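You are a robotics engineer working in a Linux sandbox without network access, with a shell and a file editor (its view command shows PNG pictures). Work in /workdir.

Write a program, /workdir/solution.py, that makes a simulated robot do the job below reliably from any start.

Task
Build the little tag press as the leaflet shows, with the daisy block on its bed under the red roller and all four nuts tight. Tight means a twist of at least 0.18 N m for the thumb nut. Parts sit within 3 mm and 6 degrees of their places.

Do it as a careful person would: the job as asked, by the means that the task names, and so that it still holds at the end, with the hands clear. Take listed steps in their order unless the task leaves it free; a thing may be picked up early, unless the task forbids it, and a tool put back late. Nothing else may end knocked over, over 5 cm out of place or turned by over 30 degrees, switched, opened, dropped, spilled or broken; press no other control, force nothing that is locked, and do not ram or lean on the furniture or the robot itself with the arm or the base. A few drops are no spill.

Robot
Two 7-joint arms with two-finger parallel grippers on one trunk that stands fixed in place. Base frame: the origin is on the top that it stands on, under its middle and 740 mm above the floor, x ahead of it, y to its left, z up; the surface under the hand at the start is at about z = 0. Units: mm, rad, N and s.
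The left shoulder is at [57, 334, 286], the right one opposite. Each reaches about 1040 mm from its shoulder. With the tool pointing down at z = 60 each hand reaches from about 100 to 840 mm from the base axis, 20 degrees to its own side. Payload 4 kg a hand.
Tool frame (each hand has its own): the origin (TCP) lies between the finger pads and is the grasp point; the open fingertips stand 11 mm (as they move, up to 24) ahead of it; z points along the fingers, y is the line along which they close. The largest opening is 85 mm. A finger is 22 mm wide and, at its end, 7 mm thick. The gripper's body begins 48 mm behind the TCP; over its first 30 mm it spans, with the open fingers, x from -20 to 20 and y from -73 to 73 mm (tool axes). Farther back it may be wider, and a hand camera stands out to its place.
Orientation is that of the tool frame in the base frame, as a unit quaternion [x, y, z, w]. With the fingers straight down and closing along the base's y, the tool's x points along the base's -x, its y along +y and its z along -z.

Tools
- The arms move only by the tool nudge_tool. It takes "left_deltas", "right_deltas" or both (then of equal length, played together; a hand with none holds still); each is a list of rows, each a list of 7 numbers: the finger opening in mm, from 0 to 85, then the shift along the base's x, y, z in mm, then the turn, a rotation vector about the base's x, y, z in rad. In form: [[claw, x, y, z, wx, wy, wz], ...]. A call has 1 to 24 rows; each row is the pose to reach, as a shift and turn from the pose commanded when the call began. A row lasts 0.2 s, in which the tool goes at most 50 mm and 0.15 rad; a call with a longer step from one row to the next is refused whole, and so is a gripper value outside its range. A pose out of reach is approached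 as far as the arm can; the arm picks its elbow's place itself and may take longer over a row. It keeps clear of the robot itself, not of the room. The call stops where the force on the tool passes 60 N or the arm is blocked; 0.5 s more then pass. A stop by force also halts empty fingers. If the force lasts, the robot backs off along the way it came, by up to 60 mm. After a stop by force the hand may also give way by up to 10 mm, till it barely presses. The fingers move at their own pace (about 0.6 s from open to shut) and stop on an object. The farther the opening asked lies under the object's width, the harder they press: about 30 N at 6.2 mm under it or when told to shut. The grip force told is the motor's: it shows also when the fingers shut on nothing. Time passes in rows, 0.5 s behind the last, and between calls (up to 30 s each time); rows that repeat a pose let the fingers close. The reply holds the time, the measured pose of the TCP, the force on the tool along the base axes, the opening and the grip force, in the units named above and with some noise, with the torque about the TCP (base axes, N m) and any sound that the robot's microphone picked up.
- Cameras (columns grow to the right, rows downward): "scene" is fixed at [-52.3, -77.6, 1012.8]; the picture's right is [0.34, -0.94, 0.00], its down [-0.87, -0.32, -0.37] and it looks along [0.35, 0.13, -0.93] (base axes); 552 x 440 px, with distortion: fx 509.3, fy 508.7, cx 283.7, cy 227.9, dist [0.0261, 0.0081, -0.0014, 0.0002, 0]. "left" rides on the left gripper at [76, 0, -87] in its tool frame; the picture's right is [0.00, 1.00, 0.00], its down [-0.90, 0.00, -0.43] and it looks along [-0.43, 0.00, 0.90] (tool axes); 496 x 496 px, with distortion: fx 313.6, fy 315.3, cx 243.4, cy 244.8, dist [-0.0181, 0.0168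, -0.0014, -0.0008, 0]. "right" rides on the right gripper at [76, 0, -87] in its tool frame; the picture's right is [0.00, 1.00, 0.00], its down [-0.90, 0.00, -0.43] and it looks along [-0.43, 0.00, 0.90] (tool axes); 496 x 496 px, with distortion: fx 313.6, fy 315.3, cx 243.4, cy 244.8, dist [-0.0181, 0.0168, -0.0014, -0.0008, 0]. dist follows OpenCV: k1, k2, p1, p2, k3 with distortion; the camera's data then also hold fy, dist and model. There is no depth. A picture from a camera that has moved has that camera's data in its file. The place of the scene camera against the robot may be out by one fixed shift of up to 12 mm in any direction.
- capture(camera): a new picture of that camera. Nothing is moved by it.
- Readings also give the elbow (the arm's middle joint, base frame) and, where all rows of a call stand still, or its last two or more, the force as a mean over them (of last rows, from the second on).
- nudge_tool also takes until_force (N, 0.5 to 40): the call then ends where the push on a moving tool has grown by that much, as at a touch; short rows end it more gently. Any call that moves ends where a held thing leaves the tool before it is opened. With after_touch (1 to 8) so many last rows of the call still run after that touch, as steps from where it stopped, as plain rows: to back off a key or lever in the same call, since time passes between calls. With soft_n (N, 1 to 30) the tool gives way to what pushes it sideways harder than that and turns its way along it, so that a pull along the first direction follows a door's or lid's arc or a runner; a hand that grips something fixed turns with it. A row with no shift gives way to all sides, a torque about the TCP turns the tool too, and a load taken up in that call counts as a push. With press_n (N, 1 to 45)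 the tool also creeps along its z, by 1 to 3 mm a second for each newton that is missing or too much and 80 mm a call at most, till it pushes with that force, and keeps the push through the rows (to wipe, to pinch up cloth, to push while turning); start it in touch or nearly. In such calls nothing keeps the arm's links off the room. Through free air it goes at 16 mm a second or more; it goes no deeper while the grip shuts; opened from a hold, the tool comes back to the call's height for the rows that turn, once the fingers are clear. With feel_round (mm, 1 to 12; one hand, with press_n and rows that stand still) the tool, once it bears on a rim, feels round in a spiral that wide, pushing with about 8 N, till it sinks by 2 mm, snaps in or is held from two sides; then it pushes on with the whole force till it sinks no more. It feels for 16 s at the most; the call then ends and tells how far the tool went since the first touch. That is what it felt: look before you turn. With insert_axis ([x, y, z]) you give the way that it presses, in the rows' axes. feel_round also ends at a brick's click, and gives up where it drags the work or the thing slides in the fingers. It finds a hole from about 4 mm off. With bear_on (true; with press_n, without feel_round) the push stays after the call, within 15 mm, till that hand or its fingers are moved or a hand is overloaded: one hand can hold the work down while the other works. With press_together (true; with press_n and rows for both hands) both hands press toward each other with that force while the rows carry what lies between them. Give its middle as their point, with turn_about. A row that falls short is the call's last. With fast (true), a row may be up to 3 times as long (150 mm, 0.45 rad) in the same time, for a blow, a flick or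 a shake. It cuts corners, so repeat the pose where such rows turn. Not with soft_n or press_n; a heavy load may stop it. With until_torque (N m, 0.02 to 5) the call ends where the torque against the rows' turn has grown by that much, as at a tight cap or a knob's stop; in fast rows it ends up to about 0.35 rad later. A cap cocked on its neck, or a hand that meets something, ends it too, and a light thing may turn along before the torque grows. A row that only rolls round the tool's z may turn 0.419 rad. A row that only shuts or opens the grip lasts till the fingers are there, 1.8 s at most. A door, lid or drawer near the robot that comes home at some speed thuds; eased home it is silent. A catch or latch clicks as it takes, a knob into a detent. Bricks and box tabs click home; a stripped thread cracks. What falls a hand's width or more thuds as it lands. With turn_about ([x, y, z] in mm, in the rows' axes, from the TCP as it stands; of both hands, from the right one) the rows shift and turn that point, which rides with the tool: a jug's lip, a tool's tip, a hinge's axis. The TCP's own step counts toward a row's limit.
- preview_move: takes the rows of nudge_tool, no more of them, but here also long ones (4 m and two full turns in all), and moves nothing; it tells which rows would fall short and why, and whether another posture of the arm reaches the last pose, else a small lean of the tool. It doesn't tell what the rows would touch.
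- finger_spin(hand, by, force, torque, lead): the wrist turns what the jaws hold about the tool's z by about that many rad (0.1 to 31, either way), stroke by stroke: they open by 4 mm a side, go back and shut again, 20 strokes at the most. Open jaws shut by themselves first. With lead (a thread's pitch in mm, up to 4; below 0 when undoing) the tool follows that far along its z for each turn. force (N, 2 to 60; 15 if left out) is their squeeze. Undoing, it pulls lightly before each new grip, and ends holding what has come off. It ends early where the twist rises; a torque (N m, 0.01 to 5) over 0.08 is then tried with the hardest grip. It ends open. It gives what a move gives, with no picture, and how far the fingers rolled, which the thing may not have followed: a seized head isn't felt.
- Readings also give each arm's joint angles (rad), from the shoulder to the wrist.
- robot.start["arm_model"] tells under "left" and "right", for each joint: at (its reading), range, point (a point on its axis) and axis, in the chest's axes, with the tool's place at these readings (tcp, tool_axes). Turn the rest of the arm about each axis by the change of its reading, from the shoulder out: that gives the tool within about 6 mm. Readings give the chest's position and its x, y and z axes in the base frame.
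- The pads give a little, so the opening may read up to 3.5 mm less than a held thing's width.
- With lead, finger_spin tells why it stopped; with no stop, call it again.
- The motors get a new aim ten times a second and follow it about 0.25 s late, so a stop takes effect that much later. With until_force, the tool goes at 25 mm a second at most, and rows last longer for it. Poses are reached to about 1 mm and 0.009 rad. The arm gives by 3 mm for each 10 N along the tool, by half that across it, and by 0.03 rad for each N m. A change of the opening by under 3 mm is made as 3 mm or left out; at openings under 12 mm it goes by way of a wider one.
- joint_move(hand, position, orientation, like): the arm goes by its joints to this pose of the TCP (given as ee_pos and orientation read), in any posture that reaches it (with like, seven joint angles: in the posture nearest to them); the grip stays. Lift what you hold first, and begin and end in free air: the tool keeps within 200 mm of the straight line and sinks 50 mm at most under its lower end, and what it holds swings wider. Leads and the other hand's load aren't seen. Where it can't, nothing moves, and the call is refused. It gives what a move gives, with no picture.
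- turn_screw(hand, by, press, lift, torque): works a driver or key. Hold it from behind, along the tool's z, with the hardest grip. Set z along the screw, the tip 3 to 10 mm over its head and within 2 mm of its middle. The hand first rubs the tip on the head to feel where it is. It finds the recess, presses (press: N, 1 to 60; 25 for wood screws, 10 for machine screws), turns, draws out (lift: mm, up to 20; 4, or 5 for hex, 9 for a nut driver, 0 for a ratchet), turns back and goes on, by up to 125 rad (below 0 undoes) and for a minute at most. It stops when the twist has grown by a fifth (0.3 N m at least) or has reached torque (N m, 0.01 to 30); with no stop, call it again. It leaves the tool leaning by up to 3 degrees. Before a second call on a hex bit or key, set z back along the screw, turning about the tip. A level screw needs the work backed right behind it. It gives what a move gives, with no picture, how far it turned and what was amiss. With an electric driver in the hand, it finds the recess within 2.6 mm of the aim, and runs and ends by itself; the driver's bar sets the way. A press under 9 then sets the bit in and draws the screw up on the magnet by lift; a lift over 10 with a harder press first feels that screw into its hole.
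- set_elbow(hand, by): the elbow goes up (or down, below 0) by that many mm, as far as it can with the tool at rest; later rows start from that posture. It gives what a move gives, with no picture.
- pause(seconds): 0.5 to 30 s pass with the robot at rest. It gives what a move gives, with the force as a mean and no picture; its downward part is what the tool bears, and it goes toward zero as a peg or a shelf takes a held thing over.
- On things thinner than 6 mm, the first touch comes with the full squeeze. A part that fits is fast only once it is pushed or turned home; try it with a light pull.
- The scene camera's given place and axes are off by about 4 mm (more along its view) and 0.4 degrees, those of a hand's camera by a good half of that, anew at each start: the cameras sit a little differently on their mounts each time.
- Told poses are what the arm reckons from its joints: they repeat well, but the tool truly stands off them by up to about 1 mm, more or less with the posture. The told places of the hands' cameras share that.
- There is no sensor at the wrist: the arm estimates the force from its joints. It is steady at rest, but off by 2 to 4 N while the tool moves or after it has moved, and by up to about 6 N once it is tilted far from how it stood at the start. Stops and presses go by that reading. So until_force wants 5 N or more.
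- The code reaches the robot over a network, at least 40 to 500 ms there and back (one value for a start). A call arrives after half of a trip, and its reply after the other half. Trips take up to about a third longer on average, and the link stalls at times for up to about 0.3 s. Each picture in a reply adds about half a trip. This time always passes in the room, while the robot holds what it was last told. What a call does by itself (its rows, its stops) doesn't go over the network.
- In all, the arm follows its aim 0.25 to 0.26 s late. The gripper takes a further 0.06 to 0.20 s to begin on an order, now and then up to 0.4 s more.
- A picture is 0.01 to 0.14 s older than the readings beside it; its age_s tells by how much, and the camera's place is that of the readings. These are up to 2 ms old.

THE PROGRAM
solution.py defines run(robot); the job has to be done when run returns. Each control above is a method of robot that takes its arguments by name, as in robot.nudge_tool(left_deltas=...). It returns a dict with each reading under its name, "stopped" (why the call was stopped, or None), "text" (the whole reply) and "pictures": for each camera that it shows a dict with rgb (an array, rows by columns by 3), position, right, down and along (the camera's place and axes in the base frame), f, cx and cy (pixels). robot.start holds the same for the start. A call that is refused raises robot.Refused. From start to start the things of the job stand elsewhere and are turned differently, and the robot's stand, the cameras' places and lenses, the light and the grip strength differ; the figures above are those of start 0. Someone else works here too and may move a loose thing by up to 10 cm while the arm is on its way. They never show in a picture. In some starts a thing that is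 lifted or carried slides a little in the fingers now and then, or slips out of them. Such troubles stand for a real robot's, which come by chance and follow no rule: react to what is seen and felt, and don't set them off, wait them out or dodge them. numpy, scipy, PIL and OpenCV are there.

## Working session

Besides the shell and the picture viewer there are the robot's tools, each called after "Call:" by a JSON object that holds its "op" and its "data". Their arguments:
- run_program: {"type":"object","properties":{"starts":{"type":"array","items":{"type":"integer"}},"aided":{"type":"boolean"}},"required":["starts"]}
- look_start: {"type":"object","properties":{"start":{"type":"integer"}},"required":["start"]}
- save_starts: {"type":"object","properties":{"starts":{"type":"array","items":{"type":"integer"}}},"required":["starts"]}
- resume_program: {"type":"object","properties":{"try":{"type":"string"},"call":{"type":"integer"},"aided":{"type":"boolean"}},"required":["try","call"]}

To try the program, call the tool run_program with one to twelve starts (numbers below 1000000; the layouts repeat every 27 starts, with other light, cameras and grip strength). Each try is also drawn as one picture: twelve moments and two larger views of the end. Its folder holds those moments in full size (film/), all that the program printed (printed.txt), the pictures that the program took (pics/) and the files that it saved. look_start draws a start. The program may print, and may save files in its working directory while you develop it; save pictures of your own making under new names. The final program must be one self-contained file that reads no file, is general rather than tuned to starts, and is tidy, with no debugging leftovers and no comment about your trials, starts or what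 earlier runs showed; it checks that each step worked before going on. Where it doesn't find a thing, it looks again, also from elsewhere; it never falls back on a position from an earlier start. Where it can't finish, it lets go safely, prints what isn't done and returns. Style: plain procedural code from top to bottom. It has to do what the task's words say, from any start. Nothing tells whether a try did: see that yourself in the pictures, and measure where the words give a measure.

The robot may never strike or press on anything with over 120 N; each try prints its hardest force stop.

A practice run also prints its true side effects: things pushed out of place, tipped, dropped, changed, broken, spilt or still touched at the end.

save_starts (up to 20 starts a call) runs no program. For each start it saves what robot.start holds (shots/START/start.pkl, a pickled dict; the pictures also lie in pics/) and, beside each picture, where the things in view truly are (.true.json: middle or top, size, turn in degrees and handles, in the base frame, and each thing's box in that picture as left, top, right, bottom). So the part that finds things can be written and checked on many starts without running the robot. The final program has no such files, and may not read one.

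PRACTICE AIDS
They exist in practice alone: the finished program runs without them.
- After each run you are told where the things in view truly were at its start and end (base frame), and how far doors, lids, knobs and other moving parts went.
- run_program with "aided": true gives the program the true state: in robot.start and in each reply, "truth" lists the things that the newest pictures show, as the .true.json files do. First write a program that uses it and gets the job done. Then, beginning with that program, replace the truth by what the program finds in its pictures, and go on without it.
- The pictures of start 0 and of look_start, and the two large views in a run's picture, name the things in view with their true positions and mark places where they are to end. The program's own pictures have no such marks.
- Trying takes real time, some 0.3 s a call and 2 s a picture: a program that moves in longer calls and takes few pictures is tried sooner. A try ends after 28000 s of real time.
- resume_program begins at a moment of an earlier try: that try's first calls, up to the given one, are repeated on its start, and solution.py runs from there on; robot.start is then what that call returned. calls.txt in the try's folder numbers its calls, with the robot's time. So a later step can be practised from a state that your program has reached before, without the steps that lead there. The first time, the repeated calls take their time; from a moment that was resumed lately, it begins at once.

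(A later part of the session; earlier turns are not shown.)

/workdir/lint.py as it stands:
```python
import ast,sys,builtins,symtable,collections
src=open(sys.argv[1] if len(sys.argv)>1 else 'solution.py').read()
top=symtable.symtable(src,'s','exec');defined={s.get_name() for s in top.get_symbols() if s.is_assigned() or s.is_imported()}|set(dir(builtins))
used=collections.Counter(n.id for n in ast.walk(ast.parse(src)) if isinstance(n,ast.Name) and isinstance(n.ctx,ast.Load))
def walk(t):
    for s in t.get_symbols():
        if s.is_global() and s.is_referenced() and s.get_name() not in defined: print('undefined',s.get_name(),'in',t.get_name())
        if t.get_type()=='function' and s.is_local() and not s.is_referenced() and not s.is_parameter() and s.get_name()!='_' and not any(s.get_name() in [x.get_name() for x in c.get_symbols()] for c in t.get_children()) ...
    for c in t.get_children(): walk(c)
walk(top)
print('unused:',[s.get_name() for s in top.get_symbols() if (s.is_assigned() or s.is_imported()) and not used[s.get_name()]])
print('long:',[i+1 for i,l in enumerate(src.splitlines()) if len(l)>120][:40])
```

```bash
cd /workdir && cat src/e_arm.py src/f_room.py && sed -n 140,400p src/g_grips.py
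```

```text
# ---------------------------------------------------------------- the arms

UPPER_ARM, FOREARM, WRIST = 420.8, 314.4, 309.5
SIDE = {"left": 1, "right": -1}
SWIVELS = (0.3, 0.0, 0.6, -0.3)


def shoulder(hand):
    point = state["start"]["arm_model"][hand]["point"]
    return np.add(state["start"]["chest position"], (point[0][0], point[0][1], point[1][2]))


def euler_angles(matrices):
    return [np.arctan2(matrices[:, 1, 2], matrices[:, 0, 2]), np.arccos(np.clip(matrices[:, 2, 2], -1, 1)),
            np.arctan2(matrices[:, 2, 1], -matrices[:, 2, 0])]


def swivelled(hand, tools, swivel):
    """For tool poses with the elbow swung outward by swivel: joint angles, elbow, and room to the joints' limits."""
    side, root = SIDE[hand], shoulder(hand)
    lines = tools[:, :3, 3] - WRIST * tools[:, :3, 2] - root
    span = np.linalg.norm(lines, axis=1, keepdims=True)
    length, lines = np.clip(span, 150, UPPER_ARM + FOREARM - 1), unit(lines)
    along = (UPPER_ARM ** 2 - FOREARM ** 2 + length ** 2) / (2 * length)
    upward = unit(UP - lines[:, 2:] * lines)
    outward = np.cos(swivel) * upward + np.sin(swivel) * side * np.cross(upward, lines)
    upper = (along * lines + np.sqrt(UPPER_ARM ** 2 - along ** 2) * outward) / UPPER_ARM
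    lower = (length * lines - UPPER_ARM * upper) / FOREARM
    hinge = unit(np.cross(upper, lower))
    first = euler_angles(np.stack([np.cross(hinge, upper), hinge, upper], 2))
    last = euler_angles(np.stack([np.cross(hinge, lower), hinge, lower], 1) @ tools[:, :3, :3] * (-1, -1, 1))
    bend = np.arccos(np.clip((upper * lower).sum(1), -1, 1))
    joints = np.column_stack([*first, bend, *last]) * (-side, 1, side, 1, side, 1, side)
    low, high = np.transpose(state["start"]["arm_model"][hand]["range"])
    stretch = (UPPER_ARM + FOREARM - 8 - span[:, 0]) / 100
    return joints, root + UPPER_ARM * upper, np.minimum(np.minimum(joints - low, high - joints).min(1), stretch)


def postures(hand, tools):
    """The roomiest posture for each tool pose: joint angles, elbow, and room to the limits (below 0: out of reach).

    A wrist that is straight or bent backward counts as at a limit, since it may flip over there.
    """
    tools = np.reshape(tools, (-1, 4, 4))
    joints, elbows, rooms = map(np.array, zip(*(swivelled(hand, tools, swivel) for swivel in SWIVELS)))
    best = np.minimum(rooms, 0.25).argmax(0), np.arange(len(tools))
    bent = joints[1, :, 5] * np.sin(np.maximum(np.abs(joints[1, :, 4]), PI / 2))
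    return joints[best], elbows[best], np.min([rooms[best], rooms[1] + 0.2, bent - 0.06], axis=0)


def command(name, **arguments):
    reply = getattr(state["robot"], name)(**arguments)
    if "left_ee_pos" in reply:
        state["reply"] = reply
        if state["load"] and ("left the tool" in str(reply["stopped"]) or reading(state["hand"], "opening") < 8):
            raise Slipped
    return reply


def reading(hand, name):
    return state["reply"][f"{hand}_{name}"]


def tool_pose(hand):
    return pose(reading(hand, "ee_pos"), Rotation.from_quat(reading(hand, "orientation")).as_rotvec())


def look(hand):
    picture = command("capture", camera=hand)["pictures"][hand]
    return {**hand_view(picture, reading(hand, "ee_pos"), reading(hand, "opening"), state["mount"][hand]), "hand": hand}


def swing_to(hand, tool):
    """Goes by the joints to a pose high in free air. Tells whether the tool came there."""
    try:
        command("joint_move", hand=hand, position=tool[:3, 3].tolist(), like=postures(hand, tool)[0][0].tolist(),
                orientation=Rotation.from_matrix(tool[:3, :3]).as_quat().tolist())
    except state["robot"].Refused:
        return False
    return distance(tool_pose(hand), tool) < 15


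def between(start, end, parts):
    """Poses at these parts of the straight way from start to end."""
    turn, shift, attitude = turn_between(start, end), end[:3, 3] - start[:3, 3], pose(-start[:3, 3]) @ start
    return [pose(start[:3, 3] + shift * part, turn * part) @ attitude for part in parts]


def as_rows(start, poses, claw):
    return [[float(claw), *(goal - start)[:3, 3].tolist(), *turn_between(start, goal).tolist()] for goal in poses]


def in_steps(poses, step, turn):
    """Evenly spaced poses along these corners, at most step mm and turn rad apart."""
    spans = [max(distance(a, b) / step, np.linalg.norm(turn_between(a, b)) / turn, 1e-6)
             for a, b in zip(poses, poses[1:])]
    marks = np.interp(np.linspace(0, sum(spans), int(sum(spans)) + 2)[1:], np.cumsum([0, *spans]), range(len(poses)))
    legs = np.minimum(marks.astype(int), len(spans) - 1)
    return [between(poses[leg], poses[leg + 1], [mark - leg])[0] for leg, mark in zip(legs, marks)]


def move(hand, goals, step=40.0, **options):
    """Goes through these poses in straight lines. Tells whether the tool came to the last one."""
    poses = [tool_pose(hand)]
    poses += in_steps([*poses, *goals], step, 0.125)
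    while len(poses) > 1:
        count = 1 + sum(1 for _ in itertools.takewhile(
            lambda tool: np.linalg.norm(turn_between(poses[0], tool)) < 0.9, poses[2:24]))
        rows = as_rows(poses[0], poses[1:count + 1] + [poses[count]], state["claw"][hand])
        reply = command("nudge_tool", **{hand + "_deltas": rows}, **options)
        poses = poses[count:]
        off = inverse(poses[0]) @ tool_pose(hand)
        if reply["stopped"] or distance(off, pose()) > 5 or np.linalg.norm(turn_between(off, pose())) > 0.06:
            note("move ends", extras(reply), vec(off))  #DEV
            return False
        if not options and step > 30:
            raise_elbow(hand)
    return True


def raise_elbow(hand, allowed=35):
    """Brings the elbow, which sinks as the tool turns, back to its planned height. Tells whether it had sunk."""
    sunk = postures(hand, tool_pose(hand))[1][0, 2] - reading(hand, "elbow")[2]
    if sunk > allowed:
        before = tool_pose(hand), np.array(reading(hand, "elbow")), state["reply"]["t"]  #DEV
        command("set_elbow", hand=hand, by=float(sunk))
        note("elbow up", sunk, np.array(reading(hand, "elbow")) - before[1], vec(inverse(before[0]) @ tool_pose(hand)), state["reply"]["t"] - before[2])  #DEV
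    return sunk > allowed


def wrist_flipped(hand):
    return reading(hand, "joint angles")[5] < -0.25


def set_claw(hand, opening):
    state["claw"][hand] = float(np.clip(opening, 0, 85))
    command("nudge_tool", **{hand + "_deltas": [[state["claw"][hand], 0, 0, 0, 0, 0, 0]]})
    return reading(hand, "opening")


# ---------------------------------------------------------------- keeping clear of things

# The hand behind its fingers, as boxes in the tool frame (x, y and z ranges), mirrored in y.
HAND_BOXES = [((-41, 41), (0, 41), (-160, -72)), ((-58, 0), (0, 23), (-123, -82)), ((0, 103), (0, 19), (-118, -80)),
              ((0, 88), (0, 48), (-181, -132)), ((-49, 49), (0, 49), (-350, -160))]
LINK_RADIUS = 52

# The columns under the shoulders, as spheres, with the margin that the robot keeps from them for open fingers.
COLUMNS = np.array([(60, a * 330, z, 59) for a in BOTH for z in range(0, 330, 20)], float)


def place_of(part):
    return part["pose"] if part["seat"] is None else state["press"] @ part["seat"]


def press_things(but=None):
    built = [part for part in state["parts"] if part["seat"] is not None and part is not but]
    return [(MODELS["base"], state["press"])] + [(MODELS[part["kind"]], place_of(part)) for part in built]


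def loose_things(but=None):
    loose = [part for part in state["parts"] if part["seat"] is None and part["pose"] is not None and part is not but]
    return [(MODELS[part["kind"]], part["pose"]) for part in loose]


def loose_heights(places):
    """How high loose parts may reach under a hand at these places.

    A part may have been shifted since it was seen, and one that isn't found yet may stand anywhere.
    """
    held, heights = state["plan"]["part"] if state["load"] else None, np.full(len(places), 30.0)
    for part in state["parts"]:
        if part["seat"] is None and part is not held:
            corners = apply(pose() if part["pose"] is None else part["pose"], MODELS[part["kind"]]["corners"])
            near = cKDTree(corners[:, :2]).query(places[:, :2])[0] < (np.inf if part["pose"] is None else 190)
            heights = np.maximum(heights, near * corners[:, 2].max())
    return heights


def known_things(but=None):
    return press_things(but) + loose_things(but) + state["fixed"]


def parked(hand):
    return pointing_down(250, SIDE[hand] * 600, 430, SIDE[hand] * 3.6)


def obstacles(hand, things):
    """Spheres (x, y, z, radius) that cover these things and the other arm, which is parked while this one moves."""
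    other = HANDS[hand == "left"]
    tool = parked(other)
    joints = [shoulder(other), postures(other, tool)[1][0], apply(tool, (0, 0, -WRIST)), apply(tool, (0, 0, -60))]
    arm = np.vstack([np.linspace(start, end, 10) for start, end in zip(joints, joints[1:])])
    points = np.vstack([state["fence"], *(apply(frame, shape["cloud"]) for shape, frame in things)])
    spheres = np.vstack([np.c_[points, np.full(len(points), 0.5)], np.c_[arm, np.repeat((60, 60, 105), 10)]])
    return spheres, cKDTree(points)


def around(room, point, reach):
    """The spheres of a room that may lie within reach of a point."""
    spheres, tree = room
    return np.vstack([spheres[tree.query_ball_point(point, reach, return_sorted=False)], spheres[tree.n:]])


@functools.cache
def hand_boxes(opening):
    inner, tip = opening / 2, fingertip(opening)
    boxes = np.array([((-11, 11), (inner, inner + 7.5), (tip - 38, tip)),
                      ((-14, 14), (inner, inner + 21), (tip - 55, tip - 22)),
                      ((-21, 21), (0, min(74, inner + 48)), (-100, tip - 52)), *HAND_BOXES])
    return boxes.mean(2), (boxes[..., 1] - boxes[..., 0]) / 2


def box_gap(points, radii, middles, halves):
    """How near these spheres come to these boxes."""
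    outside = np.maximum(np.abs(points[:, None] - middles) - halves, 0)
    return (np.sqrt((outside ** 2).sum(2)) - radii[:, None]).min(initial=30.0)


def hand_gap(tool, spheres, boxes):
    local = (spheres[:, :3] - tool[:3, 3]) @ tool[:3, :3]
    local[:, 1] = np.abs(local[:, 1])
    near = np.all(np.abs(local - (20, 0, -160)) < (110, 105, 220) + spheres[:, 3:], axis=1)
    return box_gap(local[near], spheres[near, 3], *boxes)


def lowest(tools, opening):
    """The height of the hand's lowest corner, for each tool pose."""
    middles, halves = hand_boxes(opening)
    slopes = tools[..., 2, :3]
    centres = slopes[..., [0, 2]] @ middles[:, [0, 2]].T - np.abs(slopes[..., 1:2]) * middles[:, 1]
    return tools[..., 2, 3] + (centres - np.abs(slopes) @ halves.T).min(-1)


def part_gap(kind, frame, room):
    shape = MODELS[kind]
    spheres = around(room, apply(frame, shape["middle"]), shape["radius"] + 30)
    local = (spheres[:, :3] - frame[:3, 3]) @ frame[:3, :3]
    return box_gap(local, spheres[:, 3], shape["middle"][None], shape["half"][None])


def clearance(hand, tool, elbow, opening, room, load=None):
    """How near the hand, the forearm and a load (its kind, and its pose in the tool frame) come to anything."""
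    root, wrist = shoulder(hand), apply(tool, (0, 0, -WRIST))
    upper_arm = [[*(root + part * (elbow - root)), LINK_RADIUS] for part in (0.2, 0.4, 0.6)]
    spheres = np.vstack([around(room, apply(tool, (0, 0, -160)), 225), upper_arm])
    gripper = [half[:3] for half in hand_boxes(85)]
    gap = min(hand_gap(tool, spheres, hand_boxes(opening)), hand_gap(tool, COLUMNS, gripper))
    spheres = around(room, (elbow + wrist) / 2, 200)
    along = np.clip((spheres[:, :3] - elbow) @ (wrist - elbow) / FOREARM ** 2, 0, 1)[:, None]
    apart = np.linalg.norm(spheres[:, :3] - elbow - along * (wrist - elbow), axis=1) - spheres[:, 3] - LINK_RADIUS
    return min(gap, apart.min(), part_gap(load[0], tool @ load[1], room) if load else gap)


def underside(tools, opening, load):
    """The height of the lowest point of the hand and its load."""
    heights = lowest(tools, opening)
    if load is None:
        return heights
    corners = apply(load[1], MODELS[load[0]]["corners"])
    return np.minimum(heights, tools[..., 2, 3] + (tools[..., 2, :3] @ corners.T).min(-1))


def way_grid(hand, start, goal):
    """Tool poses by progress, height and sidestep: the tool circles its shoulder and turns as its wrist allows."""
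    root, ends = shoulder(hand)[:2], (start, goal)
    offsets = np.array([end[:2, 3] for end in ends]) - root
    radii, bearings = np.linalg.norm(offsets, axis=1), np.arctan2(offsets[:, 1], offsets[:, 0])
    tilts = [Rotation.align_vectors([end[:3, 2]], [-UP])[0] for end in ends]
    yaws = [yaw_of(tilt.inv().as_matrix() @ end[:3, :3]) for tilt, end in zip(tilts, ends)]
    roll = postures(hand, goal)[0][0, 6] - reading(hand, "joint angles")[6]
    expected = bearings[1] - bearings[0] - SIDE[hand] * roll
    turn = expected + wrap(yaws[1] - yaws[0] - expected)
    length = np.hypot(radii[1] - radii[0], radii.max() * (bearings[1] - bearings[0]))
    tipping = (tilts[0].inv() * tilts[1]).magnitude()
    parts = np.linspace(0, 1, 3 + int(max(length / 25, abs(turn) / 0.18, tipping / 0.08)))
    leans = np.outer(1 - parts, tilts[0].as_rotvec()) + np.outer(parts, tilts[1].as_rotvec())
    headings = Rotation.from_rotvec(np.outer(yaws[0] + parts * turn, UP)) * Rotation.from_rotvec((PI, 0, 0))
    grid = np.tile(np.eye(4), (len(parts), len(WAY_HEIGHTS), len(WAY_SIDES), 1, 1))
    grid[..., :3, :3] = (Rotation.from_rotvec(leans) * headings).as_matrix()[:, None, None]
    radius = np.interp(parts, (0, 1), radii)[:, None, None] + WAY_SIDES
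    bearing = np.interp(parts, (0, 1), bearings)[:, None, None]
    grid[..., 0, 3], grid[..., 1, 3] = root[0] + radius * np.cos(bearing), root[1] + radius * np.sin(bearing)
    grid[..., 2, 3] = WAY_HEIGHTS[:, None]
    return grid


def find_way(hand, start, goal, opening, load=None):
    """A clear way between two tool poses, or None. A load is carried low, and away from the table's edge."""
    room, grid = obstacles(hand, known_things()), way_grid(hand, start, goal)
    shape, grid = grid.shape[:3], grid.reshape(-1, 4, 4)
    straight = np.abs(WAY_SIDES).argmin()
    first, last = (np.ravel_multi_index((step, np.abs(WAY_HEIGHTS - end[2, 3]).argmin(), straight), shape)
                   for step, end in ((0, start), (shape[0] - 1, goal)))
    grid[first], grid[last] = start, goal
    joints, elbows, slack = postures(hand, grid)
    heights = underside(grid, opening, load)
    low = heights < 14 + loose_heights(grid[:, :3, 3])
    edgy = np.maximum(1 - state["inland"][cell_of(grid[:, :3, 3])] / 200, 0)
    tolls = 1 + heights * (0.01 + 0.04 * edgy if load else 0.0025) + 20 * np.maximum(0.25 - slack, 0)
    usable = (slack > min(0.05, slack[first], slack[last]) - 0.01) & (heights > min(8, heights[first] - 1))
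    nodes, links = np.indices(shape).reshape(3, -1).T, []
    for shift in itertools.product((0, 1), (-1, 0, 1), (-1, 0, 1)):
        source = np.flatnonzero(usable & np.all((nodes + shift >= 0) & (nodes + shift < shape), axis=1))
        target = np.ravel_multi_index((nodes[source] + shift).T, shape)
        too_low = (low[source] | low[target]) & bool(shift[0] or shift[2])
        allowed = usable[target] & (np.abs(joints[source, 6] - joints[target, 6]) < 4)
        links.append(np.array([np.linalg.norm(shift) * (tolls[target] + 12 * too_low), source, target])[:, allowed])
    lengths, source, target = np.hstack(links)
    graph = csr_matrix((lengths, (source.astype(int), target.astype(int))), (len(grid), len(grid)))
    to_go = dijkstra(graph.T, indices=last)
    gap_at = functools.cache(lambda node: clearance(hand, grid[node], elbows[node], opening, room, load))
    for margin in (22, 10, 3):
        needed = np.min([gap_at(end) - 1 + margin / 220 * np.linalg.norm(grid[:, :3, 3] - grid[end, :3, 3], axis=1)
                         for end in (first, last)], axis=0).clip(0, margin)
        nodes = cheapest_nodes(graph, to_go, first, last, lambda node: gap_at(node) > needed[node])
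        if nodes:
            return list(grid[nodes])
    return None


def cheapest_nodes(graph, to_go, first, last, is_clear):
    """An A* search that tests a node for room only when it comes to it."""
    queue, came_from, tried = [(0.0, 0.0, first, None)], {}, set()
    while queue and last not in came_from:
        _, cost, node, previous = heapq.heappop(queue)
        if node in tried or np.isinf(to_go[node]):
            continue
        tried.add(node)
        if node in (first, last) or is_clear(node):
            came_from[node] = previous
            span = slice(graph.indptr[node], graph.indptr[node + 1])
            for new, length in zip(graph.indices[span].tolist(), graph.data[span].tolist()):
                if new not in tried:
                    heapq.heappush(queue, (cost + length + 1.4 * to_go[new], cost + length, new, node))
    nodes = [last] if last in came_from else []
    while nodes and nodes[-1] != first:
        nodes.append(came_from[nodes[-1]])
    return nodes[::-1]


WAY_HEIGHTS = np.arange(30.0, 500, 22)
WAY_SIDES = np.arange(-250.0, 301, 25)




def backed_off(tool, length=BACK_OFF):
    return tool @ pose((0, 0, -length))


def open_width(width):
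    return min(85, width + 13)


def strain(hand, *tools):
    """A cost for how near these poses bring the arm to its limits; infinite where one is out of reach."""
    slack = np.min([postures(hand, each)[2] for each in tools], axis=0)
    return np.where(slack > 0.04, 30 * np.maximum(0.3 - slack, 0) + 2 * np.maximum(0.6 - slack, 0), np.inf)


def reach_costs(kind, place):
    """For each hand and grip, the cost of using it on a part at this place, not counting things in the way."""
    poses, widths, base_costs, _ = grips(kind)
    tools, costs = place @ poses, np.full((len(HANDS), len(poses)), np.inf)
    tilt = np.arccos(np.clip(-tools[:, 2, 2], -1, 1))
    usable = (tilt < 1.03) & (np.abs(tools[:, 2, 1]) < 0.45)
    for width in np.unique(widths):
        usable[widths == width] &= lowest(tools[widths == width], width) > 0.9
    for row, hand in enumerate(HANDS if usable.any() else ()):
        some = tools[usable]
        costs[row, usable] = (base_costs + 5 * tilt)[usable] + strain(hand, some, backed_off(some), raised(some, 40))
    return costs


def grip_gap(hand, tool, width, room):
    """The least clearance of the hand on its way in to a grip and up from it."""
    tools = np.array([*(backed_off(tool, length) for length in (0, 15, 40, BACK_OFF)), tool, raised(tool, 30)])
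    gaps = []
    for each, elbow, opening in zip(tools, postures(hand, tools)[1], [open_width(width)] * 4 + [width] * 2):
        gaps.append(clearance(hand, each, elbow, opening, room))
        if gaps[-1] < 0.3:
            break
    return min(gaps)


def seat_choices(hand, kind, seat, in_hand):
    """The equal ways round in which a held part can go into its seat, as (cost, seat), the best first."""
    turns = 12 if kind == "nut" else 2
    seats = np.array([seat @ flat(0, 0, 2 * PI * k / turns) for k in range(turns)])
    tools = state["press"] @ seats @ inverse(in_hand)
    costs = strain(hand, tools, raised(tools, max(ENTRY[kind], 130) + 30 - seat[2, 3]))
    room = obstacles(hand, state["fixed"])
    gaps = np.array([clearance(hand, tool, elbow, 85, room) for tool, elbow in zip(tools, postures(hand, tools)[1])])
    costs += np.where(gaps > 8, 0.2 * np.maximum(30 - gaps, 0), np.inf)
    return [(costs[k], seats[k]) for k in np.argsort(costs) if np.isfinite(costs[k])]


def relay_places(part, place, away_from=None):
    """Poses on a few bare spots of the table, well apart, in which a part can be set down."""
    shape = MODELS[part["kind"]]
    points = np.vstack([apply(frame, thing["cloud"])[:, :2] for thing, frame in known_things(part)])
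    free = np.minimum(state["bare"], cKDTree(points).query(GROUND[..., :2], distance_upper_bound=100)[0])
    spots = GROUND[::4, ::4][free[::4, ::4] > 20]
    stands = [flat(0, 0, yaw) @ pose(-apply(rest, shape["middle"]) * (1, 1, 0)) @ rest for yaw in np.arange(12) * PI / 6
              for rest in resting_poses(part["kind"]) if rest[2, 2] > place[2, 2] - 0.97]
    footprints = [np.unique(np.round(apply(stand, shape["cloud"]) * (0.1, 0.1, 0)), axis=0) * 10 for stand in stands]
    rooms = np.array([free[cell_of(spots[:, None] + footprint)].min(1) for footprint in footprints])
    costs = np.linalg.norm(spots - state["press"][:3, 3], axis=1) + 0.5 * np.linalg.norm(spots - place[:3, 3], axis=1)
    costs += 4 * np.maximum(200 - spots[:, 0], 0) - 5 * np.minimum(rooms, 70).mean(0)
    costs[rooms.max(0) < 15] = np.inf
    if away_from is not None:
        costs[np.linalg.norm(spots - away_from, axis=1) < 170] = np.inf
    left, right = (np.maximum(np.abs(np.linalg.norm((spots - shoulder(hand))[:, :2], axis=1) - 470) - 170, 0)
                   for hand in HANDS)
    places = []
    for awkward in (left + right, left, left + right, right) * 3:
        k = np.argmin(costs + 4 * awkward)
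        if np.isfinite(costs[k]):
            places += [pose(spots[k]) @ stand for stand, room in zip(stands, rooms[:, k]) if room >= 15]
            costs[np.linalg.norm(spots - spots[k], axis=1) < 80] = np.inf
    return places


def cheapest_chain(costs, seat_costs, direct):
    """The cheapest way from place 0 to the seat, as its cost and its (place, grip) pairs.

    costs holds, for each place, the cost of each grip there; seat_costs that of seating with each grip.
    Unless direct, the part is set down at least once.
    """
    value = seat_costs
    for _ in range(4):
        to_go = (costs + value).min(1) + RELAY_COST
        to_go[0] = np.inf
        by_table = (costs + to_go[:, None]).min(0)
        value = np.minimum(seat_costs, by_table)
    totals = costs[0] + (value if direct else by_table)
    chain = [(0, totals.argmin())]
    while len(chain) < 12:
        grip = chain[-1][1]
        if seat_costs[grip] <= by_table[grip] and (direct or len(chain) > 1):
            break
        place = (costs[:, grip] + to_go).argmin()
        chain += [(place, grip), (place, (costs[place] + value).argmin())]
    return totals.min(), chain


def finished_press():
    return [(MODELS[kind], state["press"] @ seat) for kind, seats in STEPS for seat in seats]


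def seating_costs(kind, seat):
    """For each hand and grip, the cost of putting a part into this seat with it. With no seat, any grip will do."""
    poses, _, _, heights = grips(kind)
    if seat is None:
        return np.zeros(len(HANDS) * len(poses))
    return np.array([min([cost for cost, _ in seat_choices(hand, kind, seat, inverse(grip))], default=np.inf)
                     if height >= 0 else np.inf for hand in HANDS for grip, height in zip(poses, heights)])


def plan_grip(part, seat, relays=(), direct=True, in_the_way=()):
    """How best to take a part and, where it can't go straight to its seat, at which relay to set it down. Or None."""
    kind = part["kind"]
    poses, widths, _, heights = grips(kind)
    places = [part["pose"], *relays]
    rooms = [{hand: obstacles(hand, [*known_things(part), *more]) for hand in HANDS}
             for more in (in_the_way, finished_press())]
    seat_costs = seating_costs(kind, seat)
    costs = np.array([reach_costs(kind, place).ravel() for place in places])
    checked = np.zeros(costs.shape, bool)
    for hand, tool in part["failed"]:
        alike = np.linalg.norm(((places[0] @ poses - tool) * (60, 60, 60, 0.3))[:, :3], axis=(1, 2)) < 12
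        costs[0].reshape(len(HANDS), -1)[HANDS.index(hand), alike] += 12
    while True:
        total, chain = cheapest_chain(costs, seat_costs, direct)
        unchecked = [link for link in chain if not checked[link]]
        if np.isinf(total) or not unchecked:
            break
        if len(places) > 1 and not checked[0].any():
            unchecked = [(0, grip) for grip in np.flatnonzero(np.isfinite(costs[0]))]
        for place, grip in unchecked:
            hand, k = HANDS[grip // len(poses)], grip % len(poses)
            gap = grip_gap(hand, places[place] @ poses[k], widths[k], rooms[min(place, 1)][hand])
            costs[place, grip] += 0.8 * max(12 - gap, 0) if gap > (5 if place else 0.3) else np.inf
            costs[place, grip] += 1.5 * (place == 0 and hand != state["hand"])
            checked[place, grip] = True
    if np.isinf(total):
        return None
    row, k = divmod(chain[0][1], len(poses))
    return {"cost": total, "part": part, "from": places[0], "relay": places[chain[1][0]] if len(chain) > 1 else None,
            "hand": HANDS[row], "grip": poses[k], "width": widths[k], "let go": heights[k]}


def crowding(points, room, reach):
    """How far, on average, things come within reach of these points."""
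    return np.maximum(reach - room[1].query(points, distance_upper_bound=reach)[0], 0).mean()


def plan_slide(part):
    """How shut fingers can slide a part to where there is more room: a hand, its pose on the part and a shift."""
    shape, rooms = MODELS[part["kind"]], {hand: obstacles(hand, known_things(part)) for hand in HANDS}
    cloud, middle = apply(part["pose"], shape["cloud"]), apply(part["pose"], shape["middle"])
    top = cloud[np.linalg.norm(cloud - middle - 100 * UP, axis=1).argmin()]
    above = middle + np.outer((20, 60, 100, 140), UP)
    spokes = lifted(circle(16), 2, 0)
    shifts = [shift for length in (35, 70) for shift in length * spokes if on_table(middle + 2 * shift)]
    shifts.sort(key=lambda shift: crowding(above + shift, rooms["left"], 150) + 150 * max(
        crowding(cloud + share * shift + 6 * UP, rooms["left"], 6) for share in (0.25, 0.5, 0.75, 1)))
    turns = [pointing_down(*top, yaw) @ pose(turn=lean * Y)
             for lean, yaw in itertools.product((0, -0.2, 0.2), np.arange(24) * PI / 12)]
    for shift in shifts[:8]:
        choices = []
        for hand, tool in itertools.product(HANDS, backed_off(np.array(turns), fingertip(0))):
            tools = np.array([tool, *(pose(share * shift) @ backed_off(tool, length)
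                                      for share in (0, 0.5, 1) for length in (8, BACK_OFF))])
            if np.isfinite(cost := strain(hand, tools).max()):
                gap = min(clearance(hand, each, elbow, 0, rooms[hand])
                          for each, elbow in zip(tools, postures(hand, tools)[1]))
                cost += sum(20 * max(0, 1 - np.linalg.norm(turn_between(tool, old))) for _, old in part["failed"])
                choices += [(cost - min(gap, 15) + 40 * tool[2, 2], hand, tool, shift)] * int(gap > 2)
        if choices:
            return min(choices, key=lambda choice: choice[0])[1:]
    return None
```

```bash
cd /workdir && cat build.py && python build.py final && wc -l solution.py && grep -n 'DEV\|note(\|keep(\|open(\|pickle\|truth\|test_' solution.py; awk 'length>120' solution.py | wc -l; python lint.py; python -c "
import solution" && echo ok; grep -n '#' solution.py | cut -c1-140
```

```text
"""python build.py final | dev [last=N] [resume=path]"""
import sys,glob,base64,re
opt=dict(a.split('=',1) for a in sys.argv[2:])
text=''.join(open(f).read() for f in sorted(glob.glob('src/[a-y]_*.py')))
if sys.argv[1]=='final':
    text=text.replace('''        if not resumed():  #DEV\n            first_look()\n            clear''','''        first_look()\n        clear''')
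    text=''.join(l for l in text.splitlines(True) if '#DEV' not in l)
else:
    text+=open('src/z_dev.py').read()+f"LAST={opt.get('last',99)}\nDROP={opt.get('drop')}\nRESUME={base64.b64encode(open(opt['resume'],'rb').read()) if 'resume' in opt else None}\n"+opt.get('extra','')
compile(text,'solution.py','exec')
open(opt.get('out','solution.py'),'w').write(text.rstrip()+'\n')
print(len(text.splitlines()),'lines')
2298 lines
2296 solution.py
0
unused local rest edge
unused local cap ring
unused local petal make_models
unused local reach fit
unused local moved fit
unused local view fit
unused local centred sightings
unused local turn between
unused local shift between
unused local attitude between
unused local root clearance
unused local room seat_choices
unused local shape relay_places
unused local heights seating_costs
unused local more plan_grip
unused local top plan_slide
unused local spokes plan_slide
unused local middle confirm
unused local twins identify
unused local kind lift_out
unused local room lift_out
unused local here put_away
unused: []
long: []
ok
36:# ---------------------------------------------------------------- poses
86:# ---------------------------------------------------------------- solid models
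87:# A piece is (convex solids, edge samples). A solid is (planes, corners). An edge sample is a row of: point,
88:# tangent, the normals of the two faces that meet there, and a radius if it stands for the outline of a rod.
237:# ---------------------------------------------------------------- cameras and edge fitting
474:# ---------------------------------------------------------------- finding things in pictures
476:# Ranges of warmth, pinkness and brightness, as log ratios to the table's colour.
486:# The least warmth that the bright parts keep where a picture is overexposed.
791:# ---------------------------------------------------------------- the arms
928:# ---------------------------------------------------------------- keeping clear of things
930:# The hand behind its fingers, as boxes in the tool frame (x, y and z ranges), mirrored in y.
935:# The columns under the shoulders, as spheres, with the margin that the robot keeps from them for open fingers.
1133:# ---------------------------------------------------------------- choosing grips
1137:# The leaflet's steps: the kind of part and its seats in the base plate's frame.
1150:# The height of a part's origin at which it begins to engage with the press.
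1154:# Grips from above that leave the fingers room on the press: closing line, width, where the fingertips are,
1155:# how far above its seat the part has to be let go, and a cost for a weak hold.
1165:# Pinches that serve from any side, to fetch a part or to stand it up: closing line, width and the point held.
1175:# The sides on which a part can lie, besides its foot.
1179:# The height of a roller's axis on the wooden rest.
1452:# ---------------------------------------------------------------- getting about and looking round
1791:# ---------------------------------------------------------------- handling the parts
```

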